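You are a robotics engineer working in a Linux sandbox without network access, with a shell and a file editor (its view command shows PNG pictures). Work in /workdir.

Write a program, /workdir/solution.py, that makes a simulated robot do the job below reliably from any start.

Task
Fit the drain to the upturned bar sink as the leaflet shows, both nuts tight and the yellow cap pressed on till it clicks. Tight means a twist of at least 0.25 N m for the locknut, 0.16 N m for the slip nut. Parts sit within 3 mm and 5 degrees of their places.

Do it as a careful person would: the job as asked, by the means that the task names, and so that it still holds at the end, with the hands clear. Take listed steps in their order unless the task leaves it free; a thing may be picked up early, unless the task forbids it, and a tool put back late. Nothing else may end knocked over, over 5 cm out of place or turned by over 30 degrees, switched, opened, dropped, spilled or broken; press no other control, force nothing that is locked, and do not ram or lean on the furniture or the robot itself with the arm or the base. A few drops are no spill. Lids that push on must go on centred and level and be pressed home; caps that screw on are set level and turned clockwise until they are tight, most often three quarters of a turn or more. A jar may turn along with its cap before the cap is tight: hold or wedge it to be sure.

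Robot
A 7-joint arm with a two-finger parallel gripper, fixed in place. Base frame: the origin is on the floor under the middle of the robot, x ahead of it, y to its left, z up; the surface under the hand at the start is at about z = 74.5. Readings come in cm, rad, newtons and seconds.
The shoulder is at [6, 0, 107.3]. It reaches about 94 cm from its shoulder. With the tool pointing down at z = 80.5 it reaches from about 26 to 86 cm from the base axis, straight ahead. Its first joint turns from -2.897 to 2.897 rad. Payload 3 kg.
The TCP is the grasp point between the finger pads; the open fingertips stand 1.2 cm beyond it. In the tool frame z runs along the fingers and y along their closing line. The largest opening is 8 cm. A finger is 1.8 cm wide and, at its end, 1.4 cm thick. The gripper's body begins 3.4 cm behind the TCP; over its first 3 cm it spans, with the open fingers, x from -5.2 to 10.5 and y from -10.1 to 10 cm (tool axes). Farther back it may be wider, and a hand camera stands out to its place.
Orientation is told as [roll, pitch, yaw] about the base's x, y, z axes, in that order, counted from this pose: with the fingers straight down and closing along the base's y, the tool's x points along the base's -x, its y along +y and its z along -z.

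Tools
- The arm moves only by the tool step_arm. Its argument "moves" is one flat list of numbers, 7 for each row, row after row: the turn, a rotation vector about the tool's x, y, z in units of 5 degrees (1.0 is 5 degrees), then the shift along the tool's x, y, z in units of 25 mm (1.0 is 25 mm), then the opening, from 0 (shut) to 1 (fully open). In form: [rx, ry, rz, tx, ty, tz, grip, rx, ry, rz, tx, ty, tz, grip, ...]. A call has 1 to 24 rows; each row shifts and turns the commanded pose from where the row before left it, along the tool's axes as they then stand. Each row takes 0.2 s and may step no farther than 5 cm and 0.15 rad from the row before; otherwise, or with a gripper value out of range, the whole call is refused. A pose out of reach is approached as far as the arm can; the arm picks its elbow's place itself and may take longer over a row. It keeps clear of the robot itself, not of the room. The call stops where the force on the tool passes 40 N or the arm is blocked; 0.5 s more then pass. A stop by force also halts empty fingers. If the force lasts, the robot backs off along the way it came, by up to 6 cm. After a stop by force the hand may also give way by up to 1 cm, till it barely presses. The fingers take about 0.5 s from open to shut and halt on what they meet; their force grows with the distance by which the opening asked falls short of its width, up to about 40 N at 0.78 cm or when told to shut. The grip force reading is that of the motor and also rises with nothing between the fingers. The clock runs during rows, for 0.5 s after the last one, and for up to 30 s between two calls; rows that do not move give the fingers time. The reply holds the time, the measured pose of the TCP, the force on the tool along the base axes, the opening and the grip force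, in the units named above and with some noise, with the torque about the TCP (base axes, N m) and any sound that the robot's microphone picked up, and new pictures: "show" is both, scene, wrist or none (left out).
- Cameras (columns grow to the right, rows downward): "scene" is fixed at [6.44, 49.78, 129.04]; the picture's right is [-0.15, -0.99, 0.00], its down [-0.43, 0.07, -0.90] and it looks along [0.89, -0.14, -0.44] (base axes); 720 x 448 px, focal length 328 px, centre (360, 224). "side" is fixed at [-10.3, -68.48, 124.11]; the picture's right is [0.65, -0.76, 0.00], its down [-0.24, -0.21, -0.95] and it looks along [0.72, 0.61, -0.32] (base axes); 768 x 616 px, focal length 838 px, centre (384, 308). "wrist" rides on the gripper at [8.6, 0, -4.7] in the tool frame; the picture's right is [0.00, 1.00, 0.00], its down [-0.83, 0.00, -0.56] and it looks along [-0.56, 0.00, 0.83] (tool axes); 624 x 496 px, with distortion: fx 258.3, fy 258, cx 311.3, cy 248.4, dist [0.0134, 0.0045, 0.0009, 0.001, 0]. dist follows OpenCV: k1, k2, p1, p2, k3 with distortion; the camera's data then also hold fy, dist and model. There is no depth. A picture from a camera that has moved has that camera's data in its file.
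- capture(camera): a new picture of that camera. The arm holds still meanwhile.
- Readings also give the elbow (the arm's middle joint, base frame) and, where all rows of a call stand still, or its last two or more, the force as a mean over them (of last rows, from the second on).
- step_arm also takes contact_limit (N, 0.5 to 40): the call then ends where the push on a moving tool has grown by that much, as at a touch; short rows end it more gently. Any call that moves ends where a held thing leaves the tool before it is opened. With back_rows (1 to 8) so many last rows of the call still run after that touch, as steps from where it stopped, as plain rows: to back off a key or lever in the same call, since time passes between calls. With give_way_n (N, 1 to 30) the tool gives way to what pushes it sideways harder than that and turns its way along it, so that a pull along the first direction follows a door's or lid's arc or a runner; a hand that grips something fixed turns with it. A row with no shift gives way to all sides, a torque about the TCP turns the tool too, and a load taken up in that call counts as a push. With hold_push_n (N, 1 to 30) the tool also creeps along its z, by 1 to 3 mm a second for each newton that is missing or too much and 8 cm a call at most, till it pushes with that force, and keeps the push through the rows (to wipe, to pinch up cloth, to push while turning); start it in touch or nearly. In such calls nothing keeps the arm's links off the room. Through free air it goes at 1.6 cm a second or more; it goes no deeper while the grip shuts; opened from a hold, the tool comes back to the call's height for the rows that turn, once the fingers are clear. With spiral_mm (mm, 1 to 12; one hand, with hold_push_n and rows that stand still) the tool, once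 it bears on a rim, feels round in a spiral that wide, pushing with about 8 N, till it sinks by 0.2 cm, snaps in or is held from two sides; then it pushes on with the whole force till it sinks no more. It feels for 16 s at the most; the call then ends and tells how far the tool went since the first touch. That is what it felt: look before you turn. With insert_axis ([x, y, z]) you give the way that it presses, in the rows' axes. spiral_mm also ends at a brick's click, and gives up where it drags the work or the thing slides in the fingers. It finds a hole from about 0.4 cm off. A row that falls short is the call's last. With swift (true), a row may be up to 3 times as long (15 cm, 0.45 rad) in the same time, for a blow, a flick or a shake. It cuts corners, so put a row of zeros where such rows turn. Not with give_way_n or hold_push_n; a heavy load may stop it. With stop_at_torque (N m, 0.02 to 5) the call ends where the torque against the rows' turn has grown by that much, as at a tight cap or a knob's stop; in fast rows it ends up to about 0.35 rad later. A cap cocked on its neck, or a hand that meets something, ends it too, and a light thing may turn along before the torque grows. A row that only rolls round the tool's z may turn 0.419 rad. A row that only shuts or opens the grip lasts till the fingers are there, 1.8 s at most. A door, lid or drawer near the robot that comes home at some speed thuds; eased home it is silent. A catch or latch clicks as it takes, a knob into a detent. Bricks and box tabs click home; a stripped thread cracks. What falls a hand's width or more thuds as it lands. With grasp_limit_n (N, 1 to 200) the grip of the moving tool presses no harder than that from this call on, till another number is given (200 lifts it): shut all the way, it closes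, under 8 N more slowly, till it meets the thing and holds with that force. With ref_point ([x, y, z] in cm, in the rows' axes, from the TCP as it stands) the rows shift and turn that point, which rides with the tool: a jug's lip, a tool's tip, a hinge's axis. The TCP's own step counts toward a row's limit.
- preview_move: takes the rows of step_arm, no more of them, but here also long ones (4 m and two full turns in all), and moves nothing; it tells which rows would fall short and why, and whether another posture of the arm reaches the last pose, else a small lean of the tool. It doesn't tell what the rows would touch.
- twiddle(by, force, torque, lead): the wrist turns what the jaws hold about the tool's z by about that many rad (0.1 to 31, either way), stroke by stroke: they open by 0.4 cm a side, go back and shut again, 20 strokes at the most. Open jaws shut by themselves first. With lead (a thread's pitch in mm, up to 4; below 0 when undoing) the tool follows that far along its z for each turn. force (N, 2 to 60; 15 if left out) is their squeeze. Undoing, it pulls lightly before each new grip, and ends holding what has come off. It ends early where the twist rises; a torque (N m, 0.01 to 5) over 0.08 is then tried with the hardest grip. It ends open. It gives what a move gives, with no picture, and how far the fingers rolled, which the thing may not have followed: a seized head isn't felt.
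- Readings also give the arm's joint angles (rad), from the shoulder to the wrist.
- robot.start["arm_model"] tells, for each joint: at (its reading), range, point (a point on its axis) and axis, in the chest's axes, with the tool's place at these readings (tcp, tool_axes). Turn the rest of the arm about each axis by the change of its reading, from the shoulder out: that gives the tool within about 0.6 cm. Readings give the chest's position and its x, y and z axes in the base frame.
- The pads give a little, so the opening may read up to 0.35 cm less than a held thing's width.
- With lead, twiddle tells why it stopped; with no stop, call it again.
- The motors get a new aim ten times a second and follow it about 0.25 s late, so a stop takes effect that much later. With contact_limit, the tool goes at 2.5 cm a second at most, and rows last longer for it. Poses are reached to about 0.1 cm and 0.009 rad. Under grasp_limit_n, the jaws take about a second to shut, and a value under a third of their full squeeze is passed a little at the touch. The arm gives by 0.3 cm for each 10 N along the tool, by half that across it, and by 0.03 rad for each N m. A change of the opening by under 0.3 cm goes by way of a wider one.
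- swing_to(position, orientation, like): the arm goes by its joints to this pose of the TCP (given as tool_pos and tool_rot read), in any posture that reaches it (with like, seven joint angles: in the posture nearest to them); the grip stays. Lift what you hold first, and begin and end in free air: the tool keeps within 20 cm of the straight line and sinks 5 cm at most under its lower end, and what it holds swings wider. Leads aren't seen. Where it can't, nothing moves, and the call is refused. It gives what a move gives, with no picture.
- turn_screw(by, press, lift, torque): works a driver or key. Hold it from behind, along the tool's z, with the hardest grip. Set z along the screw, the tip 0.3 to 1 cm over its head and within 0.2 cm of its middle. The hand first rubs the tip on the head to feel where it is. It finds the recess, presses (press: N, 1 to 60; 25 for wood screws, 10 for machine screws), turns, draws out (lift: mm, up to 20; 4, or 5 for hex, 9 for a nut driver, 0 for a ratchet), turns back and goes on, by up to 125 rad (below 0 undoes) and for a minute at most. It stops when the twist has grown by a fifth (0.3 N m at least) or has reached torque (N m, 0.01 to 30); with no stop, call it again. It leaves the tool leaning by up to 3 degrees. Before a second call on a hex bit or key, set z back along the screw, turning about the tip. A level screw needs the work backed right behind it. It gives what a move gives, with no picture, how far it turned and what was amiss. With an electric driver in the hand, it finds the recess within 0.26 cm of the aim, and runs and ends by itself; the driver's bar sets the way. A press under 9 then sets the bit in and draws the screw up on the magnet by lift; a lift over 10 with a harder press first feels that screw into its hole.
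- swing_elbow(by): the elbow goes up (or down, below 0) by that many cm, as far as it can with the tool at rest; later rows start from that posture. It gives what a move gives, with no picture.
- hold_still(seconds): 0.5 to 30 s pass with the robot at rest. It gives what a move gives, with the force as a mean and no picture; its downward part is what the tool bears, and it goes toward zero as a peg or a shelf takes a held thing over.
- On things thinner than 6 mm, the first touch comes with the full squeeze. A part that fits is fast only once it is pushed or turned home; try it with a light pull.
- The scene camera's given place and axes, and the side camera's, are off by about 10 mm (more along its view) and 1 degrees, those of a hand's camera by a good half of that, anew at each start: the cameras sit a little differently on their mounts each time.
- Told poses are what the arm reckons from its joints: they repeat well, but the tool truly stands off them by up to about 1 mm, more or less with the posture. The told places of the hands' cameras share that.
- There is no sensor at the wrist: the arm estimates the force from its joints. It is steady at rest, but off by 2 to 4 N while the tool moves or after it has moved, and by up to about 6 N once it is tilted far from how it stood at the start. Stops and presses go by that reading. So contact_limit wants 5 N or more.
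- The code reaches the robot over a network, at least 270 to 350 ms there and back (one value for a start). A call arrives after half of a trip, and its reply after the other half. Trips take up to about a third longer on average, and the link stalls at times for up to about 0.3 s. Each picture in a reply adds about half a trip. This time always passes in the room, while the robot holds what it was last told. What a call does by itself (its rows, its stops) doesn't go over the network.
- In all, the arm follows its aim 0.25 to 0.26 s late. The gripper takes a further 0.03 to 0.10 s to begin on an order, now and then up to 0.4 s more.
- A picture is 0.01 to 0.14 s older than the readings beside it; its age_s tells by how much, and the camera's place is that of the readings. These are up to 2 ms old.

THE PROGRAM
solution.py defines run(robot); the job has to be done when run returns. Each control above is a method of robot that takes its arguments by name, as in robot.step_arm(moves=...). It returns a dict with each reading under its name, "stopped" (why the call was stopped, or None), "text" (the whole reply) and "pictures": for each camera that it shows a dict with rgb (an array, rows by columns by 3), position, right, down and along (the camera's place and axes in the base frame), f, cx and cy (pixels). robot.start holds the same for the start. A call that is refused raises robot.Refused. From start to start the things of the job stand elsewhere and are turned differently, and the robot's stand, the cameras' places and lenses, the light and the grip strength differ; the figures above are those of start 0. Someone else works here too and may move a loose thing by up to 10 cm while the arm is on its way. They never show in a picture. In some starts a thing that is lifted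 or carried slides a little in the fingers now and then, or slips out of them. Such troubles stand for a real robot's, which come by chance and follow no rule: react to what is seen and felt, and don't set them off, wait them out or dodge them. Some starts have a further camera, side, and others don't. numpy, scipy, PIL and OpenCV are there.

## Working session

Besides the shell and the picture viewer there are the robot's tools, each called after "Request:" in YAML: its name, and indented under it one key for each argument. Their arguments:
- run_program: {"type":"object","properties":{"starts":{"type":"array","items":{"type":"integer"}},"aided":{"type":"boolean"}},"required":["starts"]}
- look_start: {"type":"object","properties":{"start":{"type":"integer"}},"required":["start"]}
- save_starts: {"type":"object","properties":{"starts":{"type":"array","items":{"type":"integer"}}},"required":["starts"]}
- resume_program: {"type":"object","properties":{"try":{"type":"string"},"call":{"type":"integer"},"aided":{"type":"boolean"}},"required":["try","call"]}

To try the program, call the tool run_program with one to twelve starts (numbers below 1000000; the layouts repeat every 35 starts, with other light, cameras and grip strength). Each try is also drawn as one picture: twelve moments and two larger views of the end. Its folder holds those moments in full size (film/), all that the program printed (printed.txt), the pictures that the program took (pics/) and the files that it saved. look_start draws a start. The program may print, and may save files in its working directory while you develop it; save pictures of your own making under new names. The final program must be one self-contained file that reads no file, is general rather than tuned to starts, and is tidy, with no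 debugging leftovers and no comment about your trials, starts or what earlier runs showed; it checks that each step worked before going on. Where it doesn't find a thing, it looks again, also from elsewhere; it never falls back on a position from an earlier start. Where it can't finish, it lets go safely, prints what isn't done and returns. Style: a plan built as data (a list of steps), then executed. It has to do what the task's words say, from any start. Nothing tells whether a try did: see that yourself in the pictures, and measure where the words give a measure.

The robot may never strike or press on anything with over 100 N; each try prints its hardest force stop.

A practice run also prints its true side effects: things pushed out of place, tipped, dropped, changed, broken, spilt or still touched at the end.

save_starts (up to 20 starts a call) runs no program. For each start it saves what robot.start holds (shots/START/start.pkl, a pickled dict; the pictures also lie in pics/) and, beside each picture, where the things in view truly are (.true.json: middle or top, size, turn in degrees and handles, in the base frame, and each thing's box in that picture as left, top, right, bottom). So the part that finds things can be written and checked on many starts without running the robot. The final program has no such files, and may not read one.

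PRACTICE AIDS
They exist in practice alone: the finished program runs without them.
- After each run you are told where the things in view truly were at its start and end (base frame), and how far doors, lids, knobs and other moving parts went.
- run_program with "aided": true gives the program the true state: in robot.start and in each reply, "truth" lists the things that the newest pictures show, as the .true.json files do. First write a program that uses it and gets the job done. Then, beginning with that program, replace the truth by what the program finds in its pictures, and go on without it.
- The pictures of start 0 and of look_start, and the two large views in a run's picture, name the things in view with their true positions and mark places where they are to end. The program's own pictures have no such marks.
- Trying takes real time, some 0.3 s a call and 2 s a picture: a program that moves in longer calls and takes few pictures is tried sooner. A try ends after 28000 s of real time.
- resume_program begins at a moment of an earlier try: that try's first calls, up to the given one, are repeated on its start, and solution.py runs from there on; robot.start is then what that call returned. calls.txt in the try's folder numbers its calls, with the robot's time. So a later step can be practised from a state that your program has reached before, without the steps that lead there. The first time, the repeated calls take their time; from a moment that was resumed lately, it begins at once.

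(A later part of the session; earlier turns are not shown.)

```bash
cd /workdir; ls; wc -l src/*.py dev/*.py; cat src/a_head.py src/b_arm.py
```

```text
dev
pics
runs
shots
solution.py
src
start0
   118 src/a_head.py
   152 src/b_arm.py
    84 src/c_room.py
    98 src/d_view.py
   142 src/e_shape.py
   110 src/f_parts.py
   192 src/g_find.py
   128 src/h_pilot.py
   145 src/i_scout.py
   214 src/j_hand.py
   324 src/k_job.py
    17 dev/alltruth.py
    93 dev/base.py
    10 dev/ds.py
    30 dev/e1.py
    23 dev/e2.py
    25 dev/e3.py
    67 dev/e4.py
    14 dev/e5.py
    12 dev/e6.py
    36 dev/e7.py
    73 dev/e8.py
    42 dev/e9.py
    21 dev/ev1.py
    30 dev/evhold.py
    91 dev/harness.py
    13 dev/lay.py
    89 dev/mock.py
    14 dev/mont.py
    14 dev/state.py
     2 dev/sub.py
    75 dev/survey.py
    78 dev/vis.py
    20 dev/x1.py
  2596 total
"""Fit the drain to the upturned bar sink, in the order of the leaflet.

Everything is found with the wrist camera, by fitting the outlines of the known
shapes to its pictures.  Lengths are in cm, angles in rad, forces in N.
"""
import math
from contextlib import contextmanager, suppress
from dataclasses import dataclass, field, replace

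import cv2
import numpy as np
from scipy.optimize import least_squares
from scipy.spatial.transform import Rotation

X, Y, Z = np.eye(3)
DOWN = np.diag([-1.0, 1.0, -1.0])        # the tool's axes with the fingers straight down
deg = math.radians

TABLE = 74.5
BOARD = TABLE + 1.2
PEG = BOARD + 0.8                        # the shoulder of a peg, on which a ring lies
SINK = BOARD + 10.35                     # the sink's bottom, which faces up
BOSS = SINK + 0.45                       # the flat round the drain
DRAIN = BOSS + 3.58                      # the drain's mouth
TIP = 1.18                               # from the TCP to the fingertips


class Setback(Exception):
    """Something went otherwise than planned; the step may be tried again."""


class Undone(Setback):
    """A part that was put on before is no longer in its place."""

    def __init__(self, part):
        super().__init__(f"the {part.name} is no longer in its place")
        self.part = part


class Failure(Exception):
    """The job cannot be finished."""


# ---------------------------------------------------------------- geometry

def norm(v):
    return float(np.linalg.norm(v))


def unit(v):
    return np.asarray(v, float) / max(norm(v), 1e-9)


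def turn(vector):
    return cv2.Rodrigues(np.asarray(vector, float))[0]


def rotvec(matrix):
    return Rotation.from_matrix(matrix).as_rotvec()


def angle(a, b):
    return math.acos(np.clip(unit(a) @ unit(b), -1, 1))


def align(a, b):
    """The shortest rotation that takes direction a to direction b."""
    axis = np.cross(a, b)
    return turn(unit(axis if norm(axis) > 1e-6 else np.cross(a, [0.6, 0.8, 0])) * angle(a, b))


def grid(*axes):
    return np.stack(np.meshgrid(*axes, indexing="ij"), -1).reshape(-1, len(axes))


def batches(count, size):
    return np.array_split(np.arange(count), count // size + 1)


@dataclass(frozen=True)
class Pose:
    p: np.ndarray
    R: np.ndarray = field(default_factory=lambda: np.eye(3))

    def __matmul__(self, other):
        return Pose(self.p + self.R @ other.p, self.R @ other.R)

    def __call__(self, points):
        return np.asarray(points, float) @ self.R.T + self.p

    @property
    def inverse(self):
        return Pose(-self.R.T @ self.p, self.R.T)

    @property
    def axis(self):
        return self.R[:, 2]

    def shifted(self, by):
        return Pose(self.p + by, self.R)

    def at_height(self, z):
        return Pose(np.array([self.p[0], self.p[1], z]), self.R)

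    def back(self, distance):
        return self.shifted(-distance * self.axis)

    def turned(self, vector, about):
        rotation = turn(vector)
        return Pose(about + rotation @ (self.p - about), rotation @ self.R)

    def towards(self, other, step=4.5, swing=0.14):
        """Evenly spaced poses from this one (left out) to the other."""
        w = rotvec(self.R.T @ other.R)
        n = max(1, math.ceil(norm(other.p - self.p) / step), math.ceil(norm(w) / swing))
        return [Pose(self.p + (other.p - self.p) * k / n, self.R @ turn(w * k / n))
                for k in range(1, n + 1)]


# ---------------------------------------------------------------- the arm

class Chain:
    """The arm's kinematics, to tell beforehand what it can reach and where its links go."""

    def __init__(self, start):
        model = start["arm_model"]
        chest = Pose(np.array(start["chest position"]), np.array(start["chest axes"]).T)
        self.at = np.array(model["at"])
        self.low, self.high = np.array(model["range"]).T
        self.points = chest(model["point"])
        self.axes = np.array([unit(chest.R @ axis) for axis in model["axis"]])
        self.tool = chest @ Pose(np.array(model["tcp"]), np.array(model["tool_axes"]).T)
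        self.shoulder = self.points[0]

    def forward(self, q):
        """The tool's pose, and a point and the direction of each joint's axis."""
        R, t, points, axes = np.eye(3), np.zeros(3), [], []
        for point, axis, change in zip(self.points, self.axes, q - self.at):
            points.append(R @ point + t)
            axes.append(R @ axis)
            R = R @ turn(axis * change)
            t = points[-1] - R @ point
        return Pose(t, R) @ self.tool, np.array(points), np.array(axes)

    def bearing(self, point):
        return math.atan2(point[1] - self.shoulder[1], point[0] - self.shoulder[0])

    def solve(self, goal, margin=0.1):
        """Joint angles, elbow up, that reach the goal with a margin to the limits; or None."""
        if norm(goal.back(21).p - self.shoulder) > 81:
            return None
        q = np.array([self.bearing(goal.back(15).p), 0.5, 0, 1.6, 0, 1.3, (self.low[6] + self.high[6]) / 2])
        for joint, column in ((4, 2), (5, 2), (6, 0)):
            pose, _, axes = self.forward(q)
            have, want = np.cross(axes[joint], pose.R[:, column]), np.cross(axes[joint], goal.R[:, column])
            q[joint] += math.atan2(np.cross(have, want) @ axes[joint], have @ want)
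        low, high = self.low + margin, self.high - margin
        low[3] = 0.5                     # the elbow is straight just under this
        free = np.array([1, 1, 0.15, 1, 1, 1, 1])
        for _ in range(30):
            q = np.clip(q, low, high)
            pose, points, axes = self.forward(q)
            error = np.r_[goal.p - pose.p, 25 * rotvec(goal.R @ pose.R.T)]
            if norm(error) < 0.1:
                return q
            jacobian = np.vstack([np.cross(axes, pose.p - points).T, 25 * axes.T]) * free
            step = free * (jacobian.T @ np.linalg.solve(jacobian @ jacobian.T + np.eye(6), error))
            q = q + step * min(1, 0.5 / np.abs(step).max())
        return None

    def links(self, q):
        """Points inside the forearm and the wrist, which are about 5.5 cm in radius."""
        pose, points, axes = self.forward(q)
        fork = [points[5] + out * axes[5] - back * axes[4] for out, back in ((-3, 0), (5, 0), (9, 0), (7, 6), (5, 12))]
        return np.vstack([np.linspace(points[3], points[5], 8), fork, [pose.back(d).p for d in (13, 17, 21, 25)]])


def box_points(low, high, spacing=1.4):
    """Points on the faces of a box."""
    points = grid(*(np.linspace(a, b, math.ceil((b - a) / spacing) + 1) for a, b in zip(low, high)))
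    return points[(np.isclose(points, low) | np.isclose(points, high)).any(1)]


HAND = np.vstack([box_points((-2.2, -10.1, -5.0), (2.2, 10.1, -3.45)),
                  box_points((-3.2, -10.1, -10.0), (3.2, 10.1, -5.0), 2.0),
                  box_points((-5.2, -2.0, -9.0), (-3.2, 2.0, -4.6)),
                  box_points((7.3, -1.6, -9.0), (10.6, 1.6, -4.6)),
                  box_points((3.2, -1.2, -11.0), (7.3, 1.2, -7.0))])


def finger_points(width):
    """Points on the two fingers, in the tool's frame: an array of 2 x n x 3."""
    one = np.array([(x, width / 2 + share * thickness, z)
                    for z, thickness in ((TIP, 1.4), (0.3, 1.4), (-0.6, 1.5), (-2.0, 2.1), (-3.4, 2.7))
                    for x in (-0.9, 0, 0.9) for share in (0, 0.5, 1)])
    return np.array([one, one * [1, -1, 1]])


def hand_points(width):
    return np.vstack([HAND, *finger_points(width)])


class Arm:
    """Moves the tool through absolute poses, and keeps the newest readings."""

    def __init__(self, robot):
        self.robot = robot
        self.chain = Chain(robot.start)
        self.opening = 8.0
        self.held = None                 # the part between the fingers
        self.hold = None                 # its pose in the tool's frame
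        self.clicks = 0
        self.read(robot.start)

    def read(self, reply):
        self.reply = reply
        self.pose = Pose(np.array(reply["tool_pos"], float),
                         Rotation.from_euler("xyz", reply["tool_rot"]).as_matrix() @ DOWN)
        self.joints = np.array(reply["joint angles"])
        self.width = reply["width"]
        self.clicks += any(line.startswith("heard") and ("snap" in line or "click" in line)
                           for line in reply["text"].splitlines())
        return reply

    def follow(self, path, rest=0, all_the_way=True, **options):
        """Step through the poses.  True if a limit of contact or torque, given in the options, ended it."""
        path = list(path) + [path[-1]] * rest
        while path:
            path = self.pose.towards(path[0], 4.9, 0.148) + path[1:]
            moves, before = [], self.pose
            for pose in path[:24]:
                moves += [*rotvec(before.R.T @ pose.R) / deg(5),
                          *before.R.T @ (pose.p - before.p) / 2.5, self.opening / 8]
                before = pose
            path = path[24:]
            why = self.read(self.robot.step_arm(moves=[float(m) for m in moves], **options))["stopped"]
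            if why and ("as much as was asked" in why or "by the amount asked" in why):
                return True
            if why and "left the tool" in why:
                raise Setback("the part slipped out of the fingers")
            if why:
                raise Setback("the arm was stopped: " + why)
            if norm(self.pose.p - before.p) > 3.0:
                if all_the_way:
                    raise Setback("the arm fell short")
                break
        return False

    def go(self, goal, step=4.5, rest=0):
        self.follow(self.pose.towards(goal, step), rest)

    def settle(self, goal, within=0.04):
        """Go to a pose in free air and trim off what is left of the error."""
        for _ in range(5):
            self.go(goal, step=2.0)
            if norm(self.pose.p - goal.p) < within:
                break

    def feel(self, goal, limit=7.0):
        """Creep to the goal; True if the tool met something on the way."""
        return self.follow(self.pose.towards(goal, step=0.25), contact_limit=limit)

    def nudge(self, by=(0, 0, 0), rest=0, **options):
        """Shift the commanded pose, which in contact is not the measured one."""
        return self.follow([self.pose.shifted(np.asarray(by, float))], rest, **options)

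    def grip(self, opening, force=200, rest=2):
        self.opening = opening
        self.nudge(rest=rest, grasp_limit_n=force)
```

```bash
cd /workdir; cat src/c_room.py src/d_view.py
```

```text
# ---------------------------------------------------------------- what the hand must keep clear of

@dataclass(frozen=True)
class Block:
    """A box, rounded about its own z axis."""
    pose: Pose
    half: tuple
    rounding: float = 0.0

    def distance(self, points):
        d = np.abs((points - self.pose.p) @ self.pose.R) - self.half
        dx, dy = d[:, 0] + self.rounding, d[:, 1] + self.rounding
        side = (np.hypot(np.maximum(dx, 0), np.maximum(dy, 0))
                + np.minimum(np.maximum(dx, dy), 0) - self.rounding)
        return (np.hypot(np.maximum(side, 0), np.maximum(d[:, 2], 0))
                + np.minimum(np.maximum(side, d[:, 2]), 0))


PEGS = ((-7.5, 19.0), (2.0, 19.0))       # in the jig's frame, whose origin is under the drain


class Room:
    """The table, the jig with the sink, the leaflet and the parts seen so far."""

    def __init__(self, jig):
        self.jig = jig
        self.leaflet = jig @ Pose(-3 * X)    # the frame of LEAFLET; on the safe side until it is measured
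        self.stack = DRAIN               # the top of what has been fitted
        self.parts = {}                  # part -> its pose, for those that lie about
        cells = jig(grid(*[np.arange(-34.95, 35, 0.1)] * 2, [TABLE + 0.5]))
        tops = [np.where(block.distance(cells) < 0, block.pose.p[2] + block.half[2], TABLE)
                for block in self.supports()]
        self.heights = np.max(tops, 0).reshape(700, 700)

    @contextmanager
    def supposing(self, without, stack=None):
        """The room as it will be with some parts gone, and with more fitted."""
        before = self.parts, self.stack
        self.parts = {part: pose for part, pose in self.parts.items() if part not in without}
        self.stack = stack or self.stack
        try:
            yield
        finally:
            self.parts, self.stack = before

    def stand(self, u, v, half_u, half_v, top, rounding=0.0):
        middle = Pose(np.array([u, v, (TABLE + top) / 2]))
        return Block(self.jig @ middle, (half_u, half_v, (top - TABLE) / 2), rounding)

    def supports(self):
        return [self.stand(0, 0, 13.5, 31, BOARD), self.stand(0, 0, 13.0, 13.0, BOARD + 1.2),
                self.stand(0, 0, 10.6, 10.6, SINK, 3.5), self.stand(0, 0, 3.6, 3.6, BOSS, 3.6),
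                *(self.stand(u, v, r, r, top, r) for u, v in PEGS for r, top in ((2.6, PEG), (2.17, PEG + 0.15)))]

    def obstacles(self, but=None):
        leaflet = self.leaflet @ Pose(np.array([30.2, 30.0, 84.8]), turn(deg(30) * Y))
        return [self.stand(0, 0, 2.4, 2.4, min(self.stack, DRAIN + 1.0), 2.4),
                self.stand(0, 0, 1.9, 1.9, self.stack, 1.9), Block(leaflet, (7.0, 29.0, 16.0)),
                *(Block(pose @ Pose(part.middle), (part.radius, part.radius, part.height / 2), part.radius)
                  for part, pose in self.parts.items() if part is not but)]

    def ground(self, spots):
        """The height of what would carry a thing at each of these places (x, y)."""
        cells = ((spots - self.jig.p[:2]) @ self.jig.R[:2, :2] + 35) / 0.1
        return self.heights[tuple(np.moveaxis(np.clip(cells, 0, 699).astype(int), -1, 0))]

    def gaps(self, points, but=None):
        """How far each point is from everything but that part."""
        blocks = self.supports() + self.obstacles(but)
        return np.min([points[:, 2] - TABLE] + [block.distance(points) for block in blocks], 0)

    def gap(self, points, but=None):
        return self.gaps(points, but).min()

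    def on_axis(self, point):
        """Whether a point is over the flat round the drain."""
        return norm((point - self.jig.p)[:2]) < 2.5

    def in_sight(self, eye, points):
        """Which of the points the sink does not hide from the eye."""
        ray = points + np.linspace(0.04, 0.6, 12)[:, None, None] * (eye - points)
        return (ray[..., 2] > self.ground(ray[..., :2]) - 1.5).all(0)


# ---------------------------------------------------------------- pictures

BINS = 12                                # directions in which edges are told apart


def camera_pose(picture):
    axes = np.array([picture["right"], picture["down"], picture["along"]], float).T
    return Pose(np.array(picture["position"], float), Rotation.from_matrix(axes).as_matrix())


def sample(image, pixels):
    """The image's values at fractional pixels (column, row), of any shape."""
    flat = pixels.reshape(-1, 2)
    padded = np.zeros(((len(flat) // 1024 + 1) * 1024, 2), np.float32)
    padded[:len(flat)] = flat
    values = cv2.remap(image, padded.reshape(-1, 1024, 2), None, cv2.INTER_LINEAR, borderMode=cv2.BORDER_REPLICATE)
    return values.reshape(len(padded), -1)[:len(flat)].reshape(pixels.shape[:-1] + image.shape[2:])


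class View:
    """A picture of the wrist camera, with its lens, its place and its edges."""

    def __init__(self, picture, tool, width, trim, room=None):
        self.picture, self.tool, self.trim, self.room = picture, tool, trim, room
        self.told = camera_pose(picture)
        self.rgb = np.ascontiguousarray(picture["rgb"])
        self.size = np.array(self.rgb.shape[1::-1])
        r, g, b = cv2.split(cv2.GaussianBlur(np.sqrt(self.rgb.astype(np.float32) + 8), (0, 0), 0.8))
        grey = (r + g + b) / 3
        self.tones = cv2.merge([grey, 1.2 * (r - g), 1.2 * (g - b)])
        self.hues = 2 * np.log(cv2.merge([r / g, g / b, grey / np.median(grey)]))
        self.free = np.pad(np.ones(self.size[::-1] - 8, bool), 4)
        self.maps = {}
        self.screen = None               # a shape that hides what is behind it, and its origin
        for finger in finger_points(width):
            self.blank(tool(finger))

    def blank(self, points):
        """Leave out what these points, as a solid, hide."""
        hidden = np.zeros(self.free.shape, np.uint8)
        cv2.fillConvexPoly(hidden, cv2.convexHull(self.project(points).astype(np.int32)), 1)
        self.free &= cv2.dilate(hidden, np.ones((7, 7), np.uint8)) == 0

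    @property
    def eye(self):
        return self.told @ Pose(self.trim[:3], turn(self.trim[3:6]))

    def project(self, points):
        eye, lens = self.eye, self.picture
        local = (points - eye.p) @ eye.R
        depth = np.maximum(local[..., 2], 0.3)
        x, y = np.clip(local[..., 0] / depth, -3, 3), np.clip(local[..., 1] / depth, -3, 3)
        k1, k2, p1, p2, k3 = lens["dist"]
        r2 = x * x + y * y
        radial = 1 + r2 * (k1 + r2 * (k2 + r2 * k3))
        u = x * radial + 2 * p1 * x * y + p2 * (r2 + 2 * x * x)
        v = y * radial + p1 * (r2 + 2 * y * y) + 2 * p2 * x * y
        return np.stack([lens["f"] * u + lens["cx"], lens["fy"] * v + lens["cy"]], -1) - 0.5

    def sees(self, points):
        """Which points lie in or about the picture, near enough and not behind the sink."""
        seen = ((np.abs(self.project(points) - self.size / 2) < self.size / 2 + 20).all(-1)
                & (np.linalg.norm(points - self.eye.p, axis=-1) < (48 if self.room else 70)))
        if self.room:
            seen[seen] = self.room.in_sight(self.eye.p, points[seen] + 0.5 * Z)
        return seen

    def shows(self, points, pixels):
        """Which of n x m points, at these pixels, are not hidden."""
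        shown = self.free[self.cells(pixels)]
        if self.screen:
            shape, origin = self.screen
            shown = shown & ~shape.hides(points - origin, (self.eye.p - origin)[None])
        return shown

    def cells(self, pixels):
        """Row and column indices of pixels, held inside the picture."""
        whole = np.clip(np.rint(pixels), 0, self.size - 1).astype(int)
        return whole[..., 1], whole[..., 0]

    def edges(self, slack):
        """For each direction: how clear an edge there is within slack pixels, in per cent."""
        if slack not in self.maps:
            gx, gy = (cv2.Sobel(self.tones, cv2.CV_32F, *order, scale=1 / 8) for order in ((1, 0), (0, 1)))
            xx, xy, yy = (gx * gx).sum(2), (gx * gy).sum(2), (gy * gy).sum(2)
            strength = np.sqrt(np.hypot(xx - yy, 2 * xy))
            clear = strength ** 2 / (strength ** 2 + 0.12 ** 2)
            doubled = np.arctan2(2 * xy, xx - yy)
            disc = cv2.getStructuringElement(cv2.MORPH_ELLIPSE, (2 * slack + 1,) * 2)
            layers = np.zeros((BINS, *clear.shape), np.int8)
            for k in range(BINS):
                layer = clear * np.maximum(np.cos(doubled - math.tau * k / BINS), 0) ** 3
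                layer = cv2.GaussianBlur(cv2.dilate(layer, disc), (0, 0), 0.4 + 0.6 * slack)
                layers[k] = np.rint(100 * (layer - 0.6 * cv2.blur(layer, (31, 31))))
            self.maps = dict([*self.maps.items(), (slack, layers)][-4:])
        return self.maps[slack]
```

```bash
cd /workdir; cat src/e_shape.py src/f_parts.py
```

```text
# ---------------------------------------------------------------- shapes and how they look

def circle(radius, z, spacing):
    a = np.linspace(0, math.tau, max(12, round(math.tau * radius / spacing)), endpoint=False)
    return (np.c_[radius * np.cos(a), radius * np.sin(a), np.full(len(a), z)],
            np.c_[-np.sin(a), np.cos(a), np.zeros(len(a))])


def segment(a, b, spacing):
    a, b = np.array(a, float), np.array(b, float)
    n = max(1, round(norm(b - a) / spacing))
    return a + (b - a) * ((np.arange(n) + 0.5) / n)[:, None], np.tile(unit(b - a), (n, 1))


def polygon(corners):
    return tuple(zip(corners, corners[1:] + corners[:1]))


def rectangle(u0, u1, v0, v1, z):
    return polygon([(u0, v0, z), (u1, v0, z), (u1, v1, z), (u0, v1, z)])


def hexagon(flats, z):
    r = flats / math.sqrt(3)
    return polygon([(r * math.cos(deg(a)), r * math.sin(deg(a)), z) for a in range(0, 360, 60)])


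@dataclass(frozen=True, eq=False)
class Shape:
    """A thing round its z axis, by the edges that it shows in a picture."""
    rims: tuple = ()                     # circles: radius, height
    walls: tuple = ()                    # cylinders, seen by their flanks: radius, from, to
    lines: tuple = ()                    # straight edges: from, to
    solids: tuple = ()                   # tubes that hide what is behind: inner, outer, from, to

    def __add__(self, other):
        return Shape(self.rims + other.rims, self.walls + other.walls,
                     self.lines + other.lines, self.solids + other.solids)

    def outline(self, eyes, spacing):
        """For each of n eyes: m points on the edges, their directions, and which are seen."""
        fixed = [circle(*rim, spacing) for rim in self.rims] + [segment(*line, spacing) for line in self.lines]
        points, along = ([np.tile(np.vstack(part), (len(eyes), 1, 1))] for part in zip(*fixed))
        bearing, distance = np.arctan2(eyes[:, 1], eyes[:, 0]), np.hypot(eyes[:, 0], eyes[:, 1])
        shown = [np.ones(points[0].shape[:2], bool)]
        for radius, low, high in self.walls:
            flank = segment(Z * low, Z * high, 1.3 * spacing)[0]
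            for side in (-1, 1):
                a = bearing + side * np.arccos(radius / np.maximum(distance, radius))
                points.append(radius * np.c_[np.cos(a), np.sin(a), 0 * a][:, None] + flank)
                along.append(np.tile(Z, points[-1].shape[:2] + (1,)))
                shown.append(np.repeat(distance[:, None] > radius + 0.15 * np.abs(eyes[:, 2:]), len(flank), 1))
        points = np.concatenate(points, 1)
        return points, np.concatenate(along, 1), np.concatenate(shown, 1) & ~self.hides(points, eyes)

    def hides(self, points, eyes):
        rays = eyes[:, None] - points
        rise = np.where(np.abs(rays[..., 2]) < 1e-6, 1e-6, rays[..., 2])
        a = (rays[..., :2] ** 2).sum(-1) + 1e-9
        b = (rays[..., :2] * points[..., :2]).sum(-1)
        c = (points[..., :2] ** 2).sum(-1)
        hidden = np.zeros(points.shape[:2], bool)
        for inner, outer, low, high in self.solids:
            t0, t1 = (low + 0.03 - points[..., 2]) / rise, (high - 0.03 - points[..., 2]) / rise
            t0, t1 = np.maximum(np.minimum(t0, t1), 0), np.minimum(np.maximum(t0, t1), 1)
            near, start, end = (a * t * t + 2 * b * t + c for t in (np.clip(-b / a, t0, t1), t0, t1))
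            hidden |= (t1 > t0) & (near < (outer - 0.04) ** 2) & (np.maximum(start, end) > (inner + 0.04) ** 2)
        return hidden


def drawn(view, shape, places, turns, spacing):
    """The shape's edges in a view, for n poses: points, pixels, their normals, which are seen."""
    eyes = np.einsum("ni,nij->nj", view.eye.p - places, turns)
    points, along, seen = shape.outline(eyes, spacing)
    world = points @ turns.transpose(0, 2, 1) + places[:, None]
    pixels = view.project(world)
    along = view.project(world + 0.02 * along @ turns.transpose(0, 2, 1)) - pixels
    normals = along[..., ::-1] * [-1, 1] / (np.linalg.norm(along, axis=-1, keepdims=True) + 1e-9)
    return points, pixels, normals, seen & view.shows(world, pixels)


def support(views, shape, places, turns, slack, spacing):
    """How well the pictures bear out the shape's edges, for each of n poses; about 0 to 0.8."""
    total, count = np.zeros(len(places)), np.zeros(len(places))
    for view in views:
        for some in batches(len(places), 500):
            some = some[view.sees(places[some])]
            if len(some):
                _, pixels, normals, seen = drawn(view, shape, places[some], turns[some], spacing)
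                bins = np.rint(np.arctan2(normals[..., 1], normals[..., 0]) * BINS / math.pi).astype(int) % BINS
                total[some] += (view.edges(slack)[(bins, *view.cells(pixels))] * seen).sum(1, dtype=np.float32)
                count[some] += seen.sum(1)
    return total / 100 / (count + 3 / spacing)


def nearest_edges(view, pixels, normals, reach):
    """How far along each normal the picture's edge lies, and how clear it is."""
    steps = np.arange(-reach - 1, reach + 1.01, 0.5)
    line = pixels[:, None] + steps[:, None] * normals[:, None]
    beside = (normals[:, ::-1] * [-1, 1])[:, None]
    profile = sum(sample(view.tones, line + k * beside) for k in (-1, 0, 1)) / 3
    slope = np.linalg.norm(profile[:, 2:] - profile[:, :-2], axis=-1)
    before, here, after = slope[:, :-2], slope[:, 1:-1], slope[:, 2:]
    clear = here ** 2 / (here ** 2 + 0.12 ** 2) * ((here >= before) & (here > after))
    best = np.argmax(clear * here ** 0.3 * np.exp(-(steps[2:-2] / reach) ** 2), 1)
    before, here, after, clear = (v[np.arange(len(best)), best] for v in (before, here, after, clear))
    return steps[2:-2][best] + 0.25 * (before - after) / np.minimum(before - 2 * here + after, -1e-6), clear


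def refine(views, scene, spread, reaches=(5, 3, 3, 2, 2, 2)):
    """Least squares on the edges.  scene(x) gives the shapes with their poses for the
    unknowns x, which are about 0 with the given spread.  Returns x and, for each bit
    of edge, how clearly it was found in its place."""
    spread = np.array(spread, float)
    x = np.zeros(len(spread))
    for reach in reaches:
        marks, offsets, clears = [], [], []
        for k, (shape, pose) in enumerate(scene(x)):
            for view in views:
                *all_of, seen = drawn(view, shape, pose.p[None], pose.R[None], 0.2)
                points, pixels, normals = (v[seen] for v in all_of)
                if len(points) and view.sees(pose.p[None])[0]:
                    offset, clear = nearest_edges(view, pixels, normals, reach)
                    marks.append((k, view, points, pixels, normals))
                    offsets.append(offset)
                    clears.append(clear)
        if not marks:
            return x, np.zeros(0)
        offset, clear = np.concatenate(offsets), np.concatenate(clears)
        columns = []
        for small in np.eye(len(x)) * 1e-3:
            moved = scene(x + small)
            columns.append(np.concatenate([((view.project(moved[k][1](points)) - pixels) * normals).sum(1) / 1e-3
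                                           for k, view, points, pixels, normals in marks]))
        jacobian, step = np.array(columns).T, np.zeros(len(x))
        for scale in (reach / 2, reach / 3, reach / 4, reach / 4):
            weighted = jacobian.T * (0.3 * clear / (1 + ((offset - jacobian @ step) / scale) ** 2))
            step = np.linalg.solve(weighted @ jacobian + np.diag(spread ** -2), weighted @ offset - x / spread ** 2)
        x = x + step
    scene(x)
    return x, clear * (np.abs(offset - jacobian @ step) < 1.0)


# ---------------------------------------------------------------- the things of the job

@dataclass(frozen=True, eq=False)
class Part:
    """A part as it stands the right way up, with its origin in the middle of its foot."""
    name: str
    shape: Shape
    radius: float
    height: float
    core: tuple                          # a circle inside its material: radius, height
    tint: tuple                          # its hues (see View), and how far they may be off
    width: float = 0.0                   # between the fingers
    pinch: float = 0.0                   # the height at which they take it
    depth: float = 0.0                   # how far their tips should go beyond that
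    force: float = 0.0
    either_way_up: bool = False
    flats: bool = False

    @property
    def middle(self):
        return Z * self.height / 2

    @property
    def thin(self):
        return self.height < 0.5

    @property
    def hull(self):
        return np.vstack([circle(self.radius, z, 0.5)[0] for z in (0, self.height / 2, self.height)])


def ring(inner, outer, height):
    return Shape(rims=((inner, height), (outer, height), (inner, 0.0), (outer, 0.0)),
                 solids=((inner, outer, 0.0, height),))


# The sink, from the middle of its bottom: two pads, the label and the foot of the boss.
MARKINGS = Shape(rims=((3.87, 0.0),),
                 lines=(rectangle(-5.0, 5.0, 4.6, 7.0, 0.06) + rectangle(-5.0, 5.0, -7.0, -4.6, 0.06)
                        + rectangle(-6.71, -4.89, -3.51, 3.51, 0.03)))
BARE_DRAIN = Shape(rims=((1.27, 3.86), (1.83, 3.97), (1.92, 2.45), (2.33, 2.3), (2.33, 0.53)),
                   walls=((1.92, 2.45, 3.7), (2.33, 0.53, 2.3)),
                   solids=((1.27, 1.92, 2.2, 3.86), (1.27, 2.33, 0.0, 2.3)))
DRAIN_AND_PIPE = BARE_DRAIN + Shape(solids=((0.0, 1.5, 4.0, 12.6),))
MARKINGS_ROUND = BARE_DRAIN + Shape(rims=MARKINGS.rims)
PEG_TOPS = Shape(lines=sum((polygon([tuple(p) for p in circle(2.2, PEG + 0.15 - SINK, 1.1)[0] + [u, v, 0]])
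                            for u, v in PEGS), ()))
LEAFLET = Shape(lines=tuple(((u, 16, z - SINK), (u, 44, z - SINK)) for u, z in ((17.4, 74.8), (32.4, 100.85))))
BARE_SINK = Part("sink", MARKINGS + BARE_DRAIN, 4.0, 0.0, (5.8, 0.0), ((0.02, 0.0, 0.0), (0.15, 0.2, 2.0)))
SINK_IN_JIG = replace(BARE_SINK, shape=BARE_SINK.shape + PEG_TOPS)

GASKET = Part("rubber gasket", ring(2.4, 2.91, 0.3), 2.9, 0.3, (2.64, 0.15),
              ((0.04, 0.01, -0.8), (0.2, 0.2, 0.45)), width=0.57, pinch=0.15, depth=0.6, force=15,
              either_way_up=True)
FRICTION_RING = Part("friction ring", ring(2.4, 2.93, 0.2), 2.9, 0.2, (2.66, 0.1),
                     ((0.64, 0.15, -0.2), (0.28, 0.25, 1.0)), width=5.8, pinch=0.1, depth=0.48, force=10,
                     either_way_up=True)
LOCKNUT = Part("locknut",
               Shape(rims=((2.38, 1.0), (2.38, 0.0)), lines=hexagon(5.71, 1.0) + hexagon(5.71, 0.0),
                     solids=((2.38, 2.95, 0.0, 1.0),)),
               3.2, 1.0, (2.62, 0.5), ((0.05, 0.07, 0.0), (0.16, 0.24, 1.2)),
               width=5.68, pinch=0.55, depth=0.38, force=20, either_way_up=True, flats=True)
WASHER = Part("flanged washer",
              Shape(rims=((1.07, 1.15), (1.28, 1.15), (1.39, 0.28), (1.67, 0.18), (1.67, 0.0), (1.07, 0.0)),
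                    walls=((1.36, 0.35, 1.1),), solids=((1.07, 1.36, 0.0, 1.15), (1.07, 1.67, 0.0, 0.18))),
              1.66, 1.15, (1.22, 0.55), ((-0.35, -0.43, -0.4), (0.3, 0.3, 1.2)),
              width=2.67, pinch=0.75, depth=0.43, force=10)
TAILPIECE = Part("tailpiece",
                 Shape(rims=((1.41, 8.46), (1.55, 8.46), (1.88, 0.16)), walls=((1.57, 0.25, 8.4),),
                       solids=((1.41, 1.56, 0.0, 8.46),)),
                 1.85, 8.5, (1.5, 4.2), ((0.15, 0.2, -0.3), (0.5, 0.6, 3.0)),
                 width=3.15, pinch=6.8, depth=1.18, force=15)
SLIP_NUT = Part("slip nut",
                Shape(rims=((1.61, 1.8), (2.26, 1.8), (2.42, 0.05), (2.0, 0.0)), walls=((2.42, 0.05, 1.65),),
                      solids=((1.61, 2.3, 1.5, 1.8), (2.0, 2.4, 0.0, 1.65))),
                2.4, 1.8, (2.05, 1.4), ((0.04, 0.06, 0.2), (0.13, 0.17, 0.7)),
                width=4.75, pinch=0.95, depth=0.53, force=10)
CAP = Part("yellow cap",
           Shape(rims=((1.93, 1.6), (1.92, 0.0), (1.6, 0.0)), walls=((1.92, 0.0, 1.6),),
                 solids=((0.0, 1.92, 1.4, 1.6), (1.6, 1.92, 0.0, 1.6))),
           1.93, 1.7, (1.4, 1.1), ((0.15, 0.95, 0.0), (0.25, 0.42, 1.2)),
           width=3.8, pinch=0.85, depth=0.53, force=30)
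PARTS = (FRICTION_RING, WASHER, CAP, GASKET, SLIP_NUT, LOCKNUT, TAILPIECE)    # the plainest to see first


@dataclass(frozen=True)
class Seat:
    """Where a part goes, by the heights of its foot."""
    entry: float                         # where it first meets what is there
    let_go: float
    rest: float                          # where it then lies
    play: float                          # how much higher it may stop, or lie
    off: float                           # how far it may lie from the drain's axis
    tilt: float
    on: Part = None                      # what it is aimed at, if not the drain


SEATS = {
    GASKET: Seat(DRAIN, DRAIN + 0.3, BOSS, 2.6, 0.8, deg(40)),
    FRICTION_RING: Seat(DRAIN, BOSS + 0.5, BOSS + 0.3, 2.2, 0.8, deg(40)),
    LOCKNUT: Seat(DRAIN, BOSS + 1.75, BOSS + 1.4, 0.6, 0.3, deg(6)),
    WASHER: Seat(DRAIN, DRAIN - 0.13, DRAIN - 0.15, 0.35, 0.17, deg(6)),
    TAILPIECE: Seat(DRAIN + 1.0, DRAIN + 0.1, DRAIN + 0.1, 0.5, 0.4, deg(4), WASHER),
    SLIP_NUT: Seat(DRAIN + 8.6, DRAIN + 4.1, DRAIN - 0.4, 0.8, 0.3, deg(7), TAILPIECE),
    CAP: Seat(DRAIN + 8.6, DRAIN + 7.35, DRAIN + 7.3, 0.4, 0.4, deg(6), TAILPIECE),
}
LOCKNUT_HOME = BOSS + 0.5                # the heights of the nuts' feet when they are screwed down
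SLIP_NUT_HOME = DRAIN - 1.1
```

```bash
cd /workdir; cat src/g_find.py src/h_pilot.py
```

```text
# ---------------------------------------------------------------- finding things in pictures

def likeness(views, part, places, turns):
    """How like the part's colour the pictures are where it would be, for n poses; 0 to 1."""
    total, count = np.zeros(len(places)), np.zeros(len(places))
    core = circle(*part.core, part.core[0] / 2)[0]
    for view in views:
        for some in batches(len(places), 4000):
            some = some[view.sees(places[some] + turns[some] @ part.middle)]
            points = core @ turns[some].transpose(0, 2, 1) + places[some, None]
            pixels = view.project(points)
            off = (((sample(view.hues, pixels) - part.tint[0]) / part.tint[1]) ** 2).sum(-1)
            free = view.shows(points, pixels)
            total[some] += (free / (1 + off ** 2)).sum(1)
            count[some] += free.sum(1)
    return total / np.maximum(count, 1)


def merit(views, part, places, turns, slack, spacing):
    """Edges and colour together, for n poses."""
    scores, colour = np.zeros(len(places)), likeness(views, part, places, turns)
    likely = np.flatnonzero(colour > 0.12)
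    scores[likely] = support(views, part.shape, places[likely], turns[likely], slack, spacing)
    return scores * (0.4 + 0.6 * colour)


def peaks(places, scores, count, apart):
    """Indices of the best scores that lie apart."""
    scores, best = scores.copy(), []
    while len(best) < count and len(scores) and scores.max() > 0.03:
        best.append(scores.argmax())
        scores[np.linalg.norm(places - places[best[-1]], axis=1) < apart] = 0
    return best


def varied(part, pose, x):
    """The pose shifted by x[:3] and turned by x[3:], in the part's own axes and about its middle."""
    return pose.turned(pose.R @ x[3:], pose(part.middle)).shifted(pose.R @ x[:3])


def home_in(views, part, pose, spread, slacks=(4, 3, 2, 2, 1)):
    """Draw poses round the guess, and narrow down on the best of them."""
    random = np.random.default_rng(0)
    mean, root = np.zeros(6), np.diag(spread)
    for slack in slacks:
        x = mean + random.standard_normal((400, 6)) @ root.T
        x[0] = mean
        turns = pose.R @ Rotation.from_rotvec(x[:, 3:]).as_matrix()
        places = pose(part.middle + x[:, :3]) - turns @ part.middle
        best = x[np.argsort(-merit(views, part, places, turns, slack, part.radius / 4))[:20]]
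        mean = best[:8].mean(0)
        root = np.linalg.cholesky(np.cov(best.T) + np.diag((0.08 * np.array(spread)) ** 2 + 1e-9))
    return varied(part, pose, mean)


@dataclass(frozen=True)
class Fit:
    pose: Pose
    quality: float                       # the share of the edges found, less for a wrong colour
    evidence: float                      # edges found against edges missed


def fit(views, part, guess, spread=(0.3, 0.3, 0.3, 0.15, 0.15, 0.15), reaches=(4, 3, 2, 2, 2)):
    x, found = refine(views, lambda x: [(part.shape, varied(part, guess, x))], spread, reaches)
    pose = varied(part, guess, x)
    found = found * min(1, 0.3 + 1.2 * likeness(views, part, pose.p[None], pose.R[None])[0])
    return Fit(pose, found.sum() / (len(found) + 4), float((found - 0.4).sum()))


def upended(part, pose):
    return pose.turned(pose.R[:, 0] * math.pi, pose(part.middle))


def best_of(fits):
    return max(fits, key=lambda one: one.evidence)


def fit_widely(views, part, guesses):
    """The best fit near any of the guesses, with the part either way up."""
    swing = 0.4 / max(part.radius, part.height / 2)
    spread = (0.4, 0.4, 0.3, swing, swing, 0.25 * part.flats)
    if not part.either_way_up:
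        guesses = guesses + [upended(part, guess) for guess in guesses]
    found = best_of(fit(views, part, start) for guess in guesses
                    for start in (guess, home_in(views, part, guess, spread)))
    if part.either_way_up and found.pose.axis[2] < 0:
        return replace(found, pose=upended(part, found.pose))
    return found


def grounded(views, room, part, found):
    """The fit, corrected to lie flat on the ground if that agrees with the pictures."""
    up, middle = Z * np.sign(found.pose.axis[2]), found.pose(part.middle)
    height = room.ground(part.hull[:, :2] + middle[:2]).max() + part.height / 2
    if angle(found.pose.axis, up) > deg(8) or abs(middle[2] - height) > 0.8:
        return found
    level = align(found.pose.axis, up) @ found.pose.R
    guess = Pose(np.r_[middle[:2], height] - level @ part.middle, level)
    flat = fit(views, part, guess, (0.3, 0.3, 0.03, 0.002, 0.002, 0.1), (8, 5, 3, 2, 2))
    return flat if flat.quality > 0.85 * found.quality else found


def lowered(room, part, spots, attitude):
    """The height of the part's middle when it is let down, so turned, over each spot."""
    hull = (part.hull - part.middle) @ attitude.T
    return np.concatenate([(room.ground(spots[some, None] + hull[:, :2]) - hull[:, 2]).max(1)
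                           for some in batches(len(spots), 1000)])


def resting_poses(room, part, spots, attitude):
    """Places and turns of the part lying at the spots, flat or leaning on a step."""
    heights, turns = lowered(room, part, spots, attitude), np.tile(attitude, (len(spots), 1, 1))
    astride = np.flatnonzero(heights - room.ground(spots) > (heights - room.ground(spots)).min() + 0.2)
    if part.height < part.radius:
        for tilt, way in grid(np.radians([8, 15, 22, 29, 36, 43]), np.radians(np.arange(0, 360, 45))):
            leaning = turn(room.jig.R @ [math.cos(way), math.sin(way), 0] * tilt) @ attitude
            lower = lowered(room, part, spots[astride], leaning)
            better = lower < heights[astride]
            heights[astride[better]], turns[astride[better]] = lower[better], leaning
    return np.c_[spots, heights] - turns @ part.middle, turns


def attitudes(part, fallen):
    """How the part may lie: the right way up, or else on its head or its side."""
    if not fallen:
        return [turn(Z * deg(a)) for a in ((0, 20, 40) if part.flats else (0,))]
    sides = [turn(Z * deg(a)) @ turn(X * math.pi / 2) for a in range(0, 180, 15)]
    return ([] if part.either_way_up else [turn(X * math.pi)]) + ([] if part.thin else sides)


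def candidates(views, room, part, spots):
    """Fits of the part at the most likely of the spots, best first."""
    for other, pose in room.parts.items():
        if other is not part:
            spots = spots[np.linalg.norm(spots - pose(other.middle)[:2], axis=1) > other.radius + 0.5]
    fits = []
    for fallen in (False, True):
        poses = [resting_poses(room, part, spots, attitude) for attitude in attitudes(part, fallen)]
        if poses and not any(one.quality > 0.65 and one.evidence > 40 for one in fits):
            places, turns = (np.concatenate(column) for column in zip(*poses))
            scores = merit(views, part, places, turns, 3, part.radius / 4)
            fits += [fit_widely(views, part, [Pose(places[k], turns[k])])
                     for k in peaks(places + turns @ part.middle, scores, 3, 2.5)]
    return sorted((one for one in fits if one.quality > 0.42), key=lambda one: -one.evidence)


def spot_sink(view):
    """The best fit of the sink in its jig to one picture, or None."""
    spots = grid(np.arange(-10, 95, 0.7), np.arange(-90, 90, 0.7), [SINK])
    level = np.tile(np.eye(3), (len(spots), 1, 1))
    grey = likeness([view], SINK_IN_JIG, spots, level) > 0.5
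    spots, level = spots[grey], level[grey]
    spots = spots[peaks(spots, support([view], MARKINGS_ROUND, spots, level, 2, 0.6), 25, 1.0)]
    if not len(spots):
        return None
    yaws = np.array([turn(Z * deg(a)) for a in range(0, 360, 4)])
    places, turns = np.repeat(spots, len(yaws), 0), np.tile(yaws, (len(spots), 1, 1))
    best = merit([view], SINK_IN_JIG, places, turns, 3, 0.8).argmax()
    return fit([view], SINK_IN_JIG, Pose(places[best], turns[best]), (0.5, 0.5, 0.5, 0.005, 0.005, 0.05))


def spot_leaflet(views, sink):
    """The frame in which the leaflet's foot and top edge lie as in LEAFLET, or None."""
    shifts, yaws = grid(np.arange(-9, 9, 0.25), np.radians(np.arange(-8, 9))).T
    places, turns = sink(shifts[:, None] * X), sink.R @ Rotation.from_rotvec(yaws[:, None] * Z).as_matrix()
    scores = support(views, LEAFLET, places, turns, 2, 1.0)
    return Pose(places[scores.argmax()], turns[scores.argmax()]).at_height(0) if scores.max() > 0.42 else None


def calibrate(views, trim, guess):
    """Find the sink, and how the camera truly sits (trim), from pictures all round the drain."""
    marks = np.vstack([np.array(MARKINGS.lines)[:, 0], Z * 4])
    seen = []
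    for view in views:
        alone = home_in([view], BARE_SINK, guess, (1.0, 1.0, 0.7, 0.01, 0.01, 0.03), (12, 8, 6, 4, 3, 2, 1))
        seen.append(view.project(alone(marks)))
        view.maps.clear()

    def scene(x):
        trim[:] = x[4:]
        return [(BARE_SINK.shape, guess.turned(Z * x[3], guess.p).shifted(x[:3]))]

    def misfit(x):
        points = scene(x)[0][1](marks)
        return np.r_[np.ravel([view.project(points) - pixels for view, pixels in zip(views, seen)]) / 2, x / spread]

    spread = np.array([1.5, 1.5, 1.0, 0.05, 0.5, 0.5, 0.5, 0.01, 0.01, 0.01])
    rough = least_squares(misfit, np.zeros(10), loss="cauchy", f_scale=2.0, x_scale=spread).x
    x, found = refine(views, lambda x: scene(rough + x), spread, (6, 4, 3, 3, 2, 2, 2))
    return Fit(scene(rough + x)[0][1], found.mean(), float((found - 0.45).sum()))


# ---------------------------------------------------------------- moving about and looking

class Pilot:
    """Finds the hand a clear way through the room, and drives it."""

    def __init__(self, arm):
        self.arm, self.chain = arm, arm.chain
        self.room = None

    def posture(self, tool):
        """Joint angles that reach the pose with the wrist at ease and the forearm clear of the room; or None."""
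        q = self.chain.solve(tool, 0.15)
        at_ease = q is not None and q[3] < 2.8 and (q[5] > 0.5 or q[5] > -0.15 and abs(q[4]) < 1.2)
        return q if at_ease and self.room.gap(self.chain.links(q)) > 6.5 else None

    def body(self):
        """Points on the hand and on what it holds, in the tool's frame."""
        points = hand_points(self.arm.width)
        return np.vstack([points, self.arm.hold(self.arm.held.hull)]) if self.arm.held else points

    def raised(self, pose, height):
        """The pose lifted to a height, and drawn in as far as it takes; with its joint angles."""
        for inward in (0, 2, 4, 7, 10):
            lifted = pose.at_height(max(height, pose.p[2]))
            lifted = lifted.shifted(inward * unit((self.chain.shoulder - pose.p) * [1, 1, 0]))
            q = self.chain.solve(lifted, 0.05)
            if q is not None:
                return lifted, q
        return None

    def sweep(self, a, qa, b, qb):
        """Poses and joint angles from a to b, evenly in the joints."""
        off_a, off_b = self.chain.forward(qa)[0].inverse @ a, self.chain.forward(qb)[0].inverse @ b
        twist = rotvec(off_a.R.T @ off_b.R)
        poses, postures, last = [a], [qa], None
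        for share in np.linspace(0, 1, math.ceil(np.abs(qb - qa).sum() / 0.02) + 2):
            q = qa + share * (qb - qa)
            off = Pose(off_a.p + share * (off_b.p - off_a.p), off_a.R @ turn(share * twist))
            pose = self.chain.forward(q)[0] @ off
            if len(poses[-1].towards(pose)) > 1:
                poses.append(last[0])
                postures.append(last[1])
            last = pose, q
        return poses + [b], postures + [qb]

    def route(self, goal):
        """The lowest clear way: up, across and down."""
        body, here, ways = self.body(), self.arm.pose, []
        enough = min(2.0, self.room.gap(here(body)) - 0.2, self.room.gap(goal(body)) - 0.2) if self.room else 0
        for height in (0, 88, 94, 100, 106, 112):
            start, end = self.raised(here, height), self.raised(goal, height)
            if start and end:
                across, postures = self.sweep(*start, *end)
                path = here.towards(start[0]) + across + [end[0]] + end[0].towards(goal)
                if not self.room:
                    return path
                fine = [pose for a, b in zip([here] + path, path) for pose in a.towards(b, 2.0, 0.1)]
                gap = min(self.room.gap(np.vstack([pose(body) for pose in fine])),
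                          self.room.gap(np.vstack([self.chain.links(q) for q in postures])) - 4.5)
                if gap >= enough:
                    return path
                ways.append((gap, path))
        gap, path = max(ways, key=lambda way: way[0], default=(-1, None))
        if gap < min(0.5, enough):
            raise Setback("there is no clear way for the hand")
        return path

    def travel(self, goal):
        for _ in range(2):
            self.arm.follow(self.route(goal), all_the_way=False)
            if norm(self.arm.pose.p - goal.p) < 0.6 and norm(rotvec(self.arm.pose.R.T @ goal.R)) < 0.04:
                return
            self.untangle()
        raise Setback("the arm fell short")

    def untangle(self):
        """Go up high and take a plain posture there, with all joints far from their ends."""
        arm = self.arm
        heading = turn(Z * self.chain.bearing(arm.pose.p))
        plain = Pose(self.chain.shoulder + heading @ [50, 0, 14], heading @ DOWN)
        for goal in (arm.pose.shifted(Z * 8), Pose(plain.p, arm.pose.R)):
            arm.follow(arm.pose.towards(goal), all_the_way=False)
        arm.read(arm.robot.swing_to(position=plain.p.tolist(),
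                                    orientation=Rotation.from_matrix(plain.R @ DOWN).as_euler("xyz").tolist(),
                                    like=self.chain.solve(plain).tolist()))


class Eye:
    """Takes the wrist camera to where it sees a place."""

    def __init__(self, pilot):
        self.pilot, self.arm = pilot, pilot.arm
        self.mount = self.arm.pose.inverse @ camera_pose(self.arm.robot.start["pictures"]["wrist"])
        self.trim = np.zeros(6)

    def shoot(self):
        picture = self.arm.robot.capture(camera="wrist")["pictures"]["wrist"]
        return View(picture, camera_pose(picture) @ self.mount.inverse, self.arm.width, self.trim, self.pilot.room)

    def vantage(self, target, distance, yaw, tilt, off):
        """The tool's pose that shows the target at off from the picture's middle, and the ray to it."""
        attitude = turn(Z * (self.arm.chain.bearing(target) + deg(yaw))) @ DOWN @ turn(Y * deg(tilt))
        ray = attitude @ self.mount.R @ unit([*off, 1])
        return Pose(target - distance * ray - attitude @ self.mount.p, attitude), ray

    def usable(self, tool, target, but=None):
        room, eye = self.pilot.room, tool(self.mount.p)
        sight = np.linspace(target + (7.0 if room.on_axis(target) else 3.5) * unit(eye - target), eye, 14)
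        return (room.gap(tool(hand_points(8))) > 2.5 and room.gap(sight, but) > 0.8
                and self.pilot.posture(tool) is not None)

    def look_at(self, target, distance, slant=deg(15), earlier=(), but=None):
        """A picture of the target, from about that slant and from elsewhere than the earlier views."""
        options = []
        for yaw, tilt, farther in grid(range(-105, 200, 30), (-15, 0, 17, 34, 50), (0, 0.3, 0.7)):
            for off in ((0, 0), (0.45, -0.1), (-0.45, -0.1), (0, -0.45), (0, 0.35)):
                tool, ray = self.vantage(target, distance * (1 + farther), yaw, tilt, off)
                apart = min([angle(ray, target - view.eye.p) for view in earlier] + [deg(35) + slant / 2])
                cost = (0.15 * norm(rotvec(self.arm.pose.R.T @ tool.R)) + abs(angle(ray, -Z) - slant)
                        + 0.4 * norm(off) + 1.2 * farther - 2.5 * apart)
                options.append((cost, tool))
        for _, tool in sorted(options, key=lambda option: option[0]):
            if self.usable(tool, target, but):
                self.pilot.travel(tool)
                return self.shoot()
        raise Setback("the camera cannot be brought to see the place")
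```

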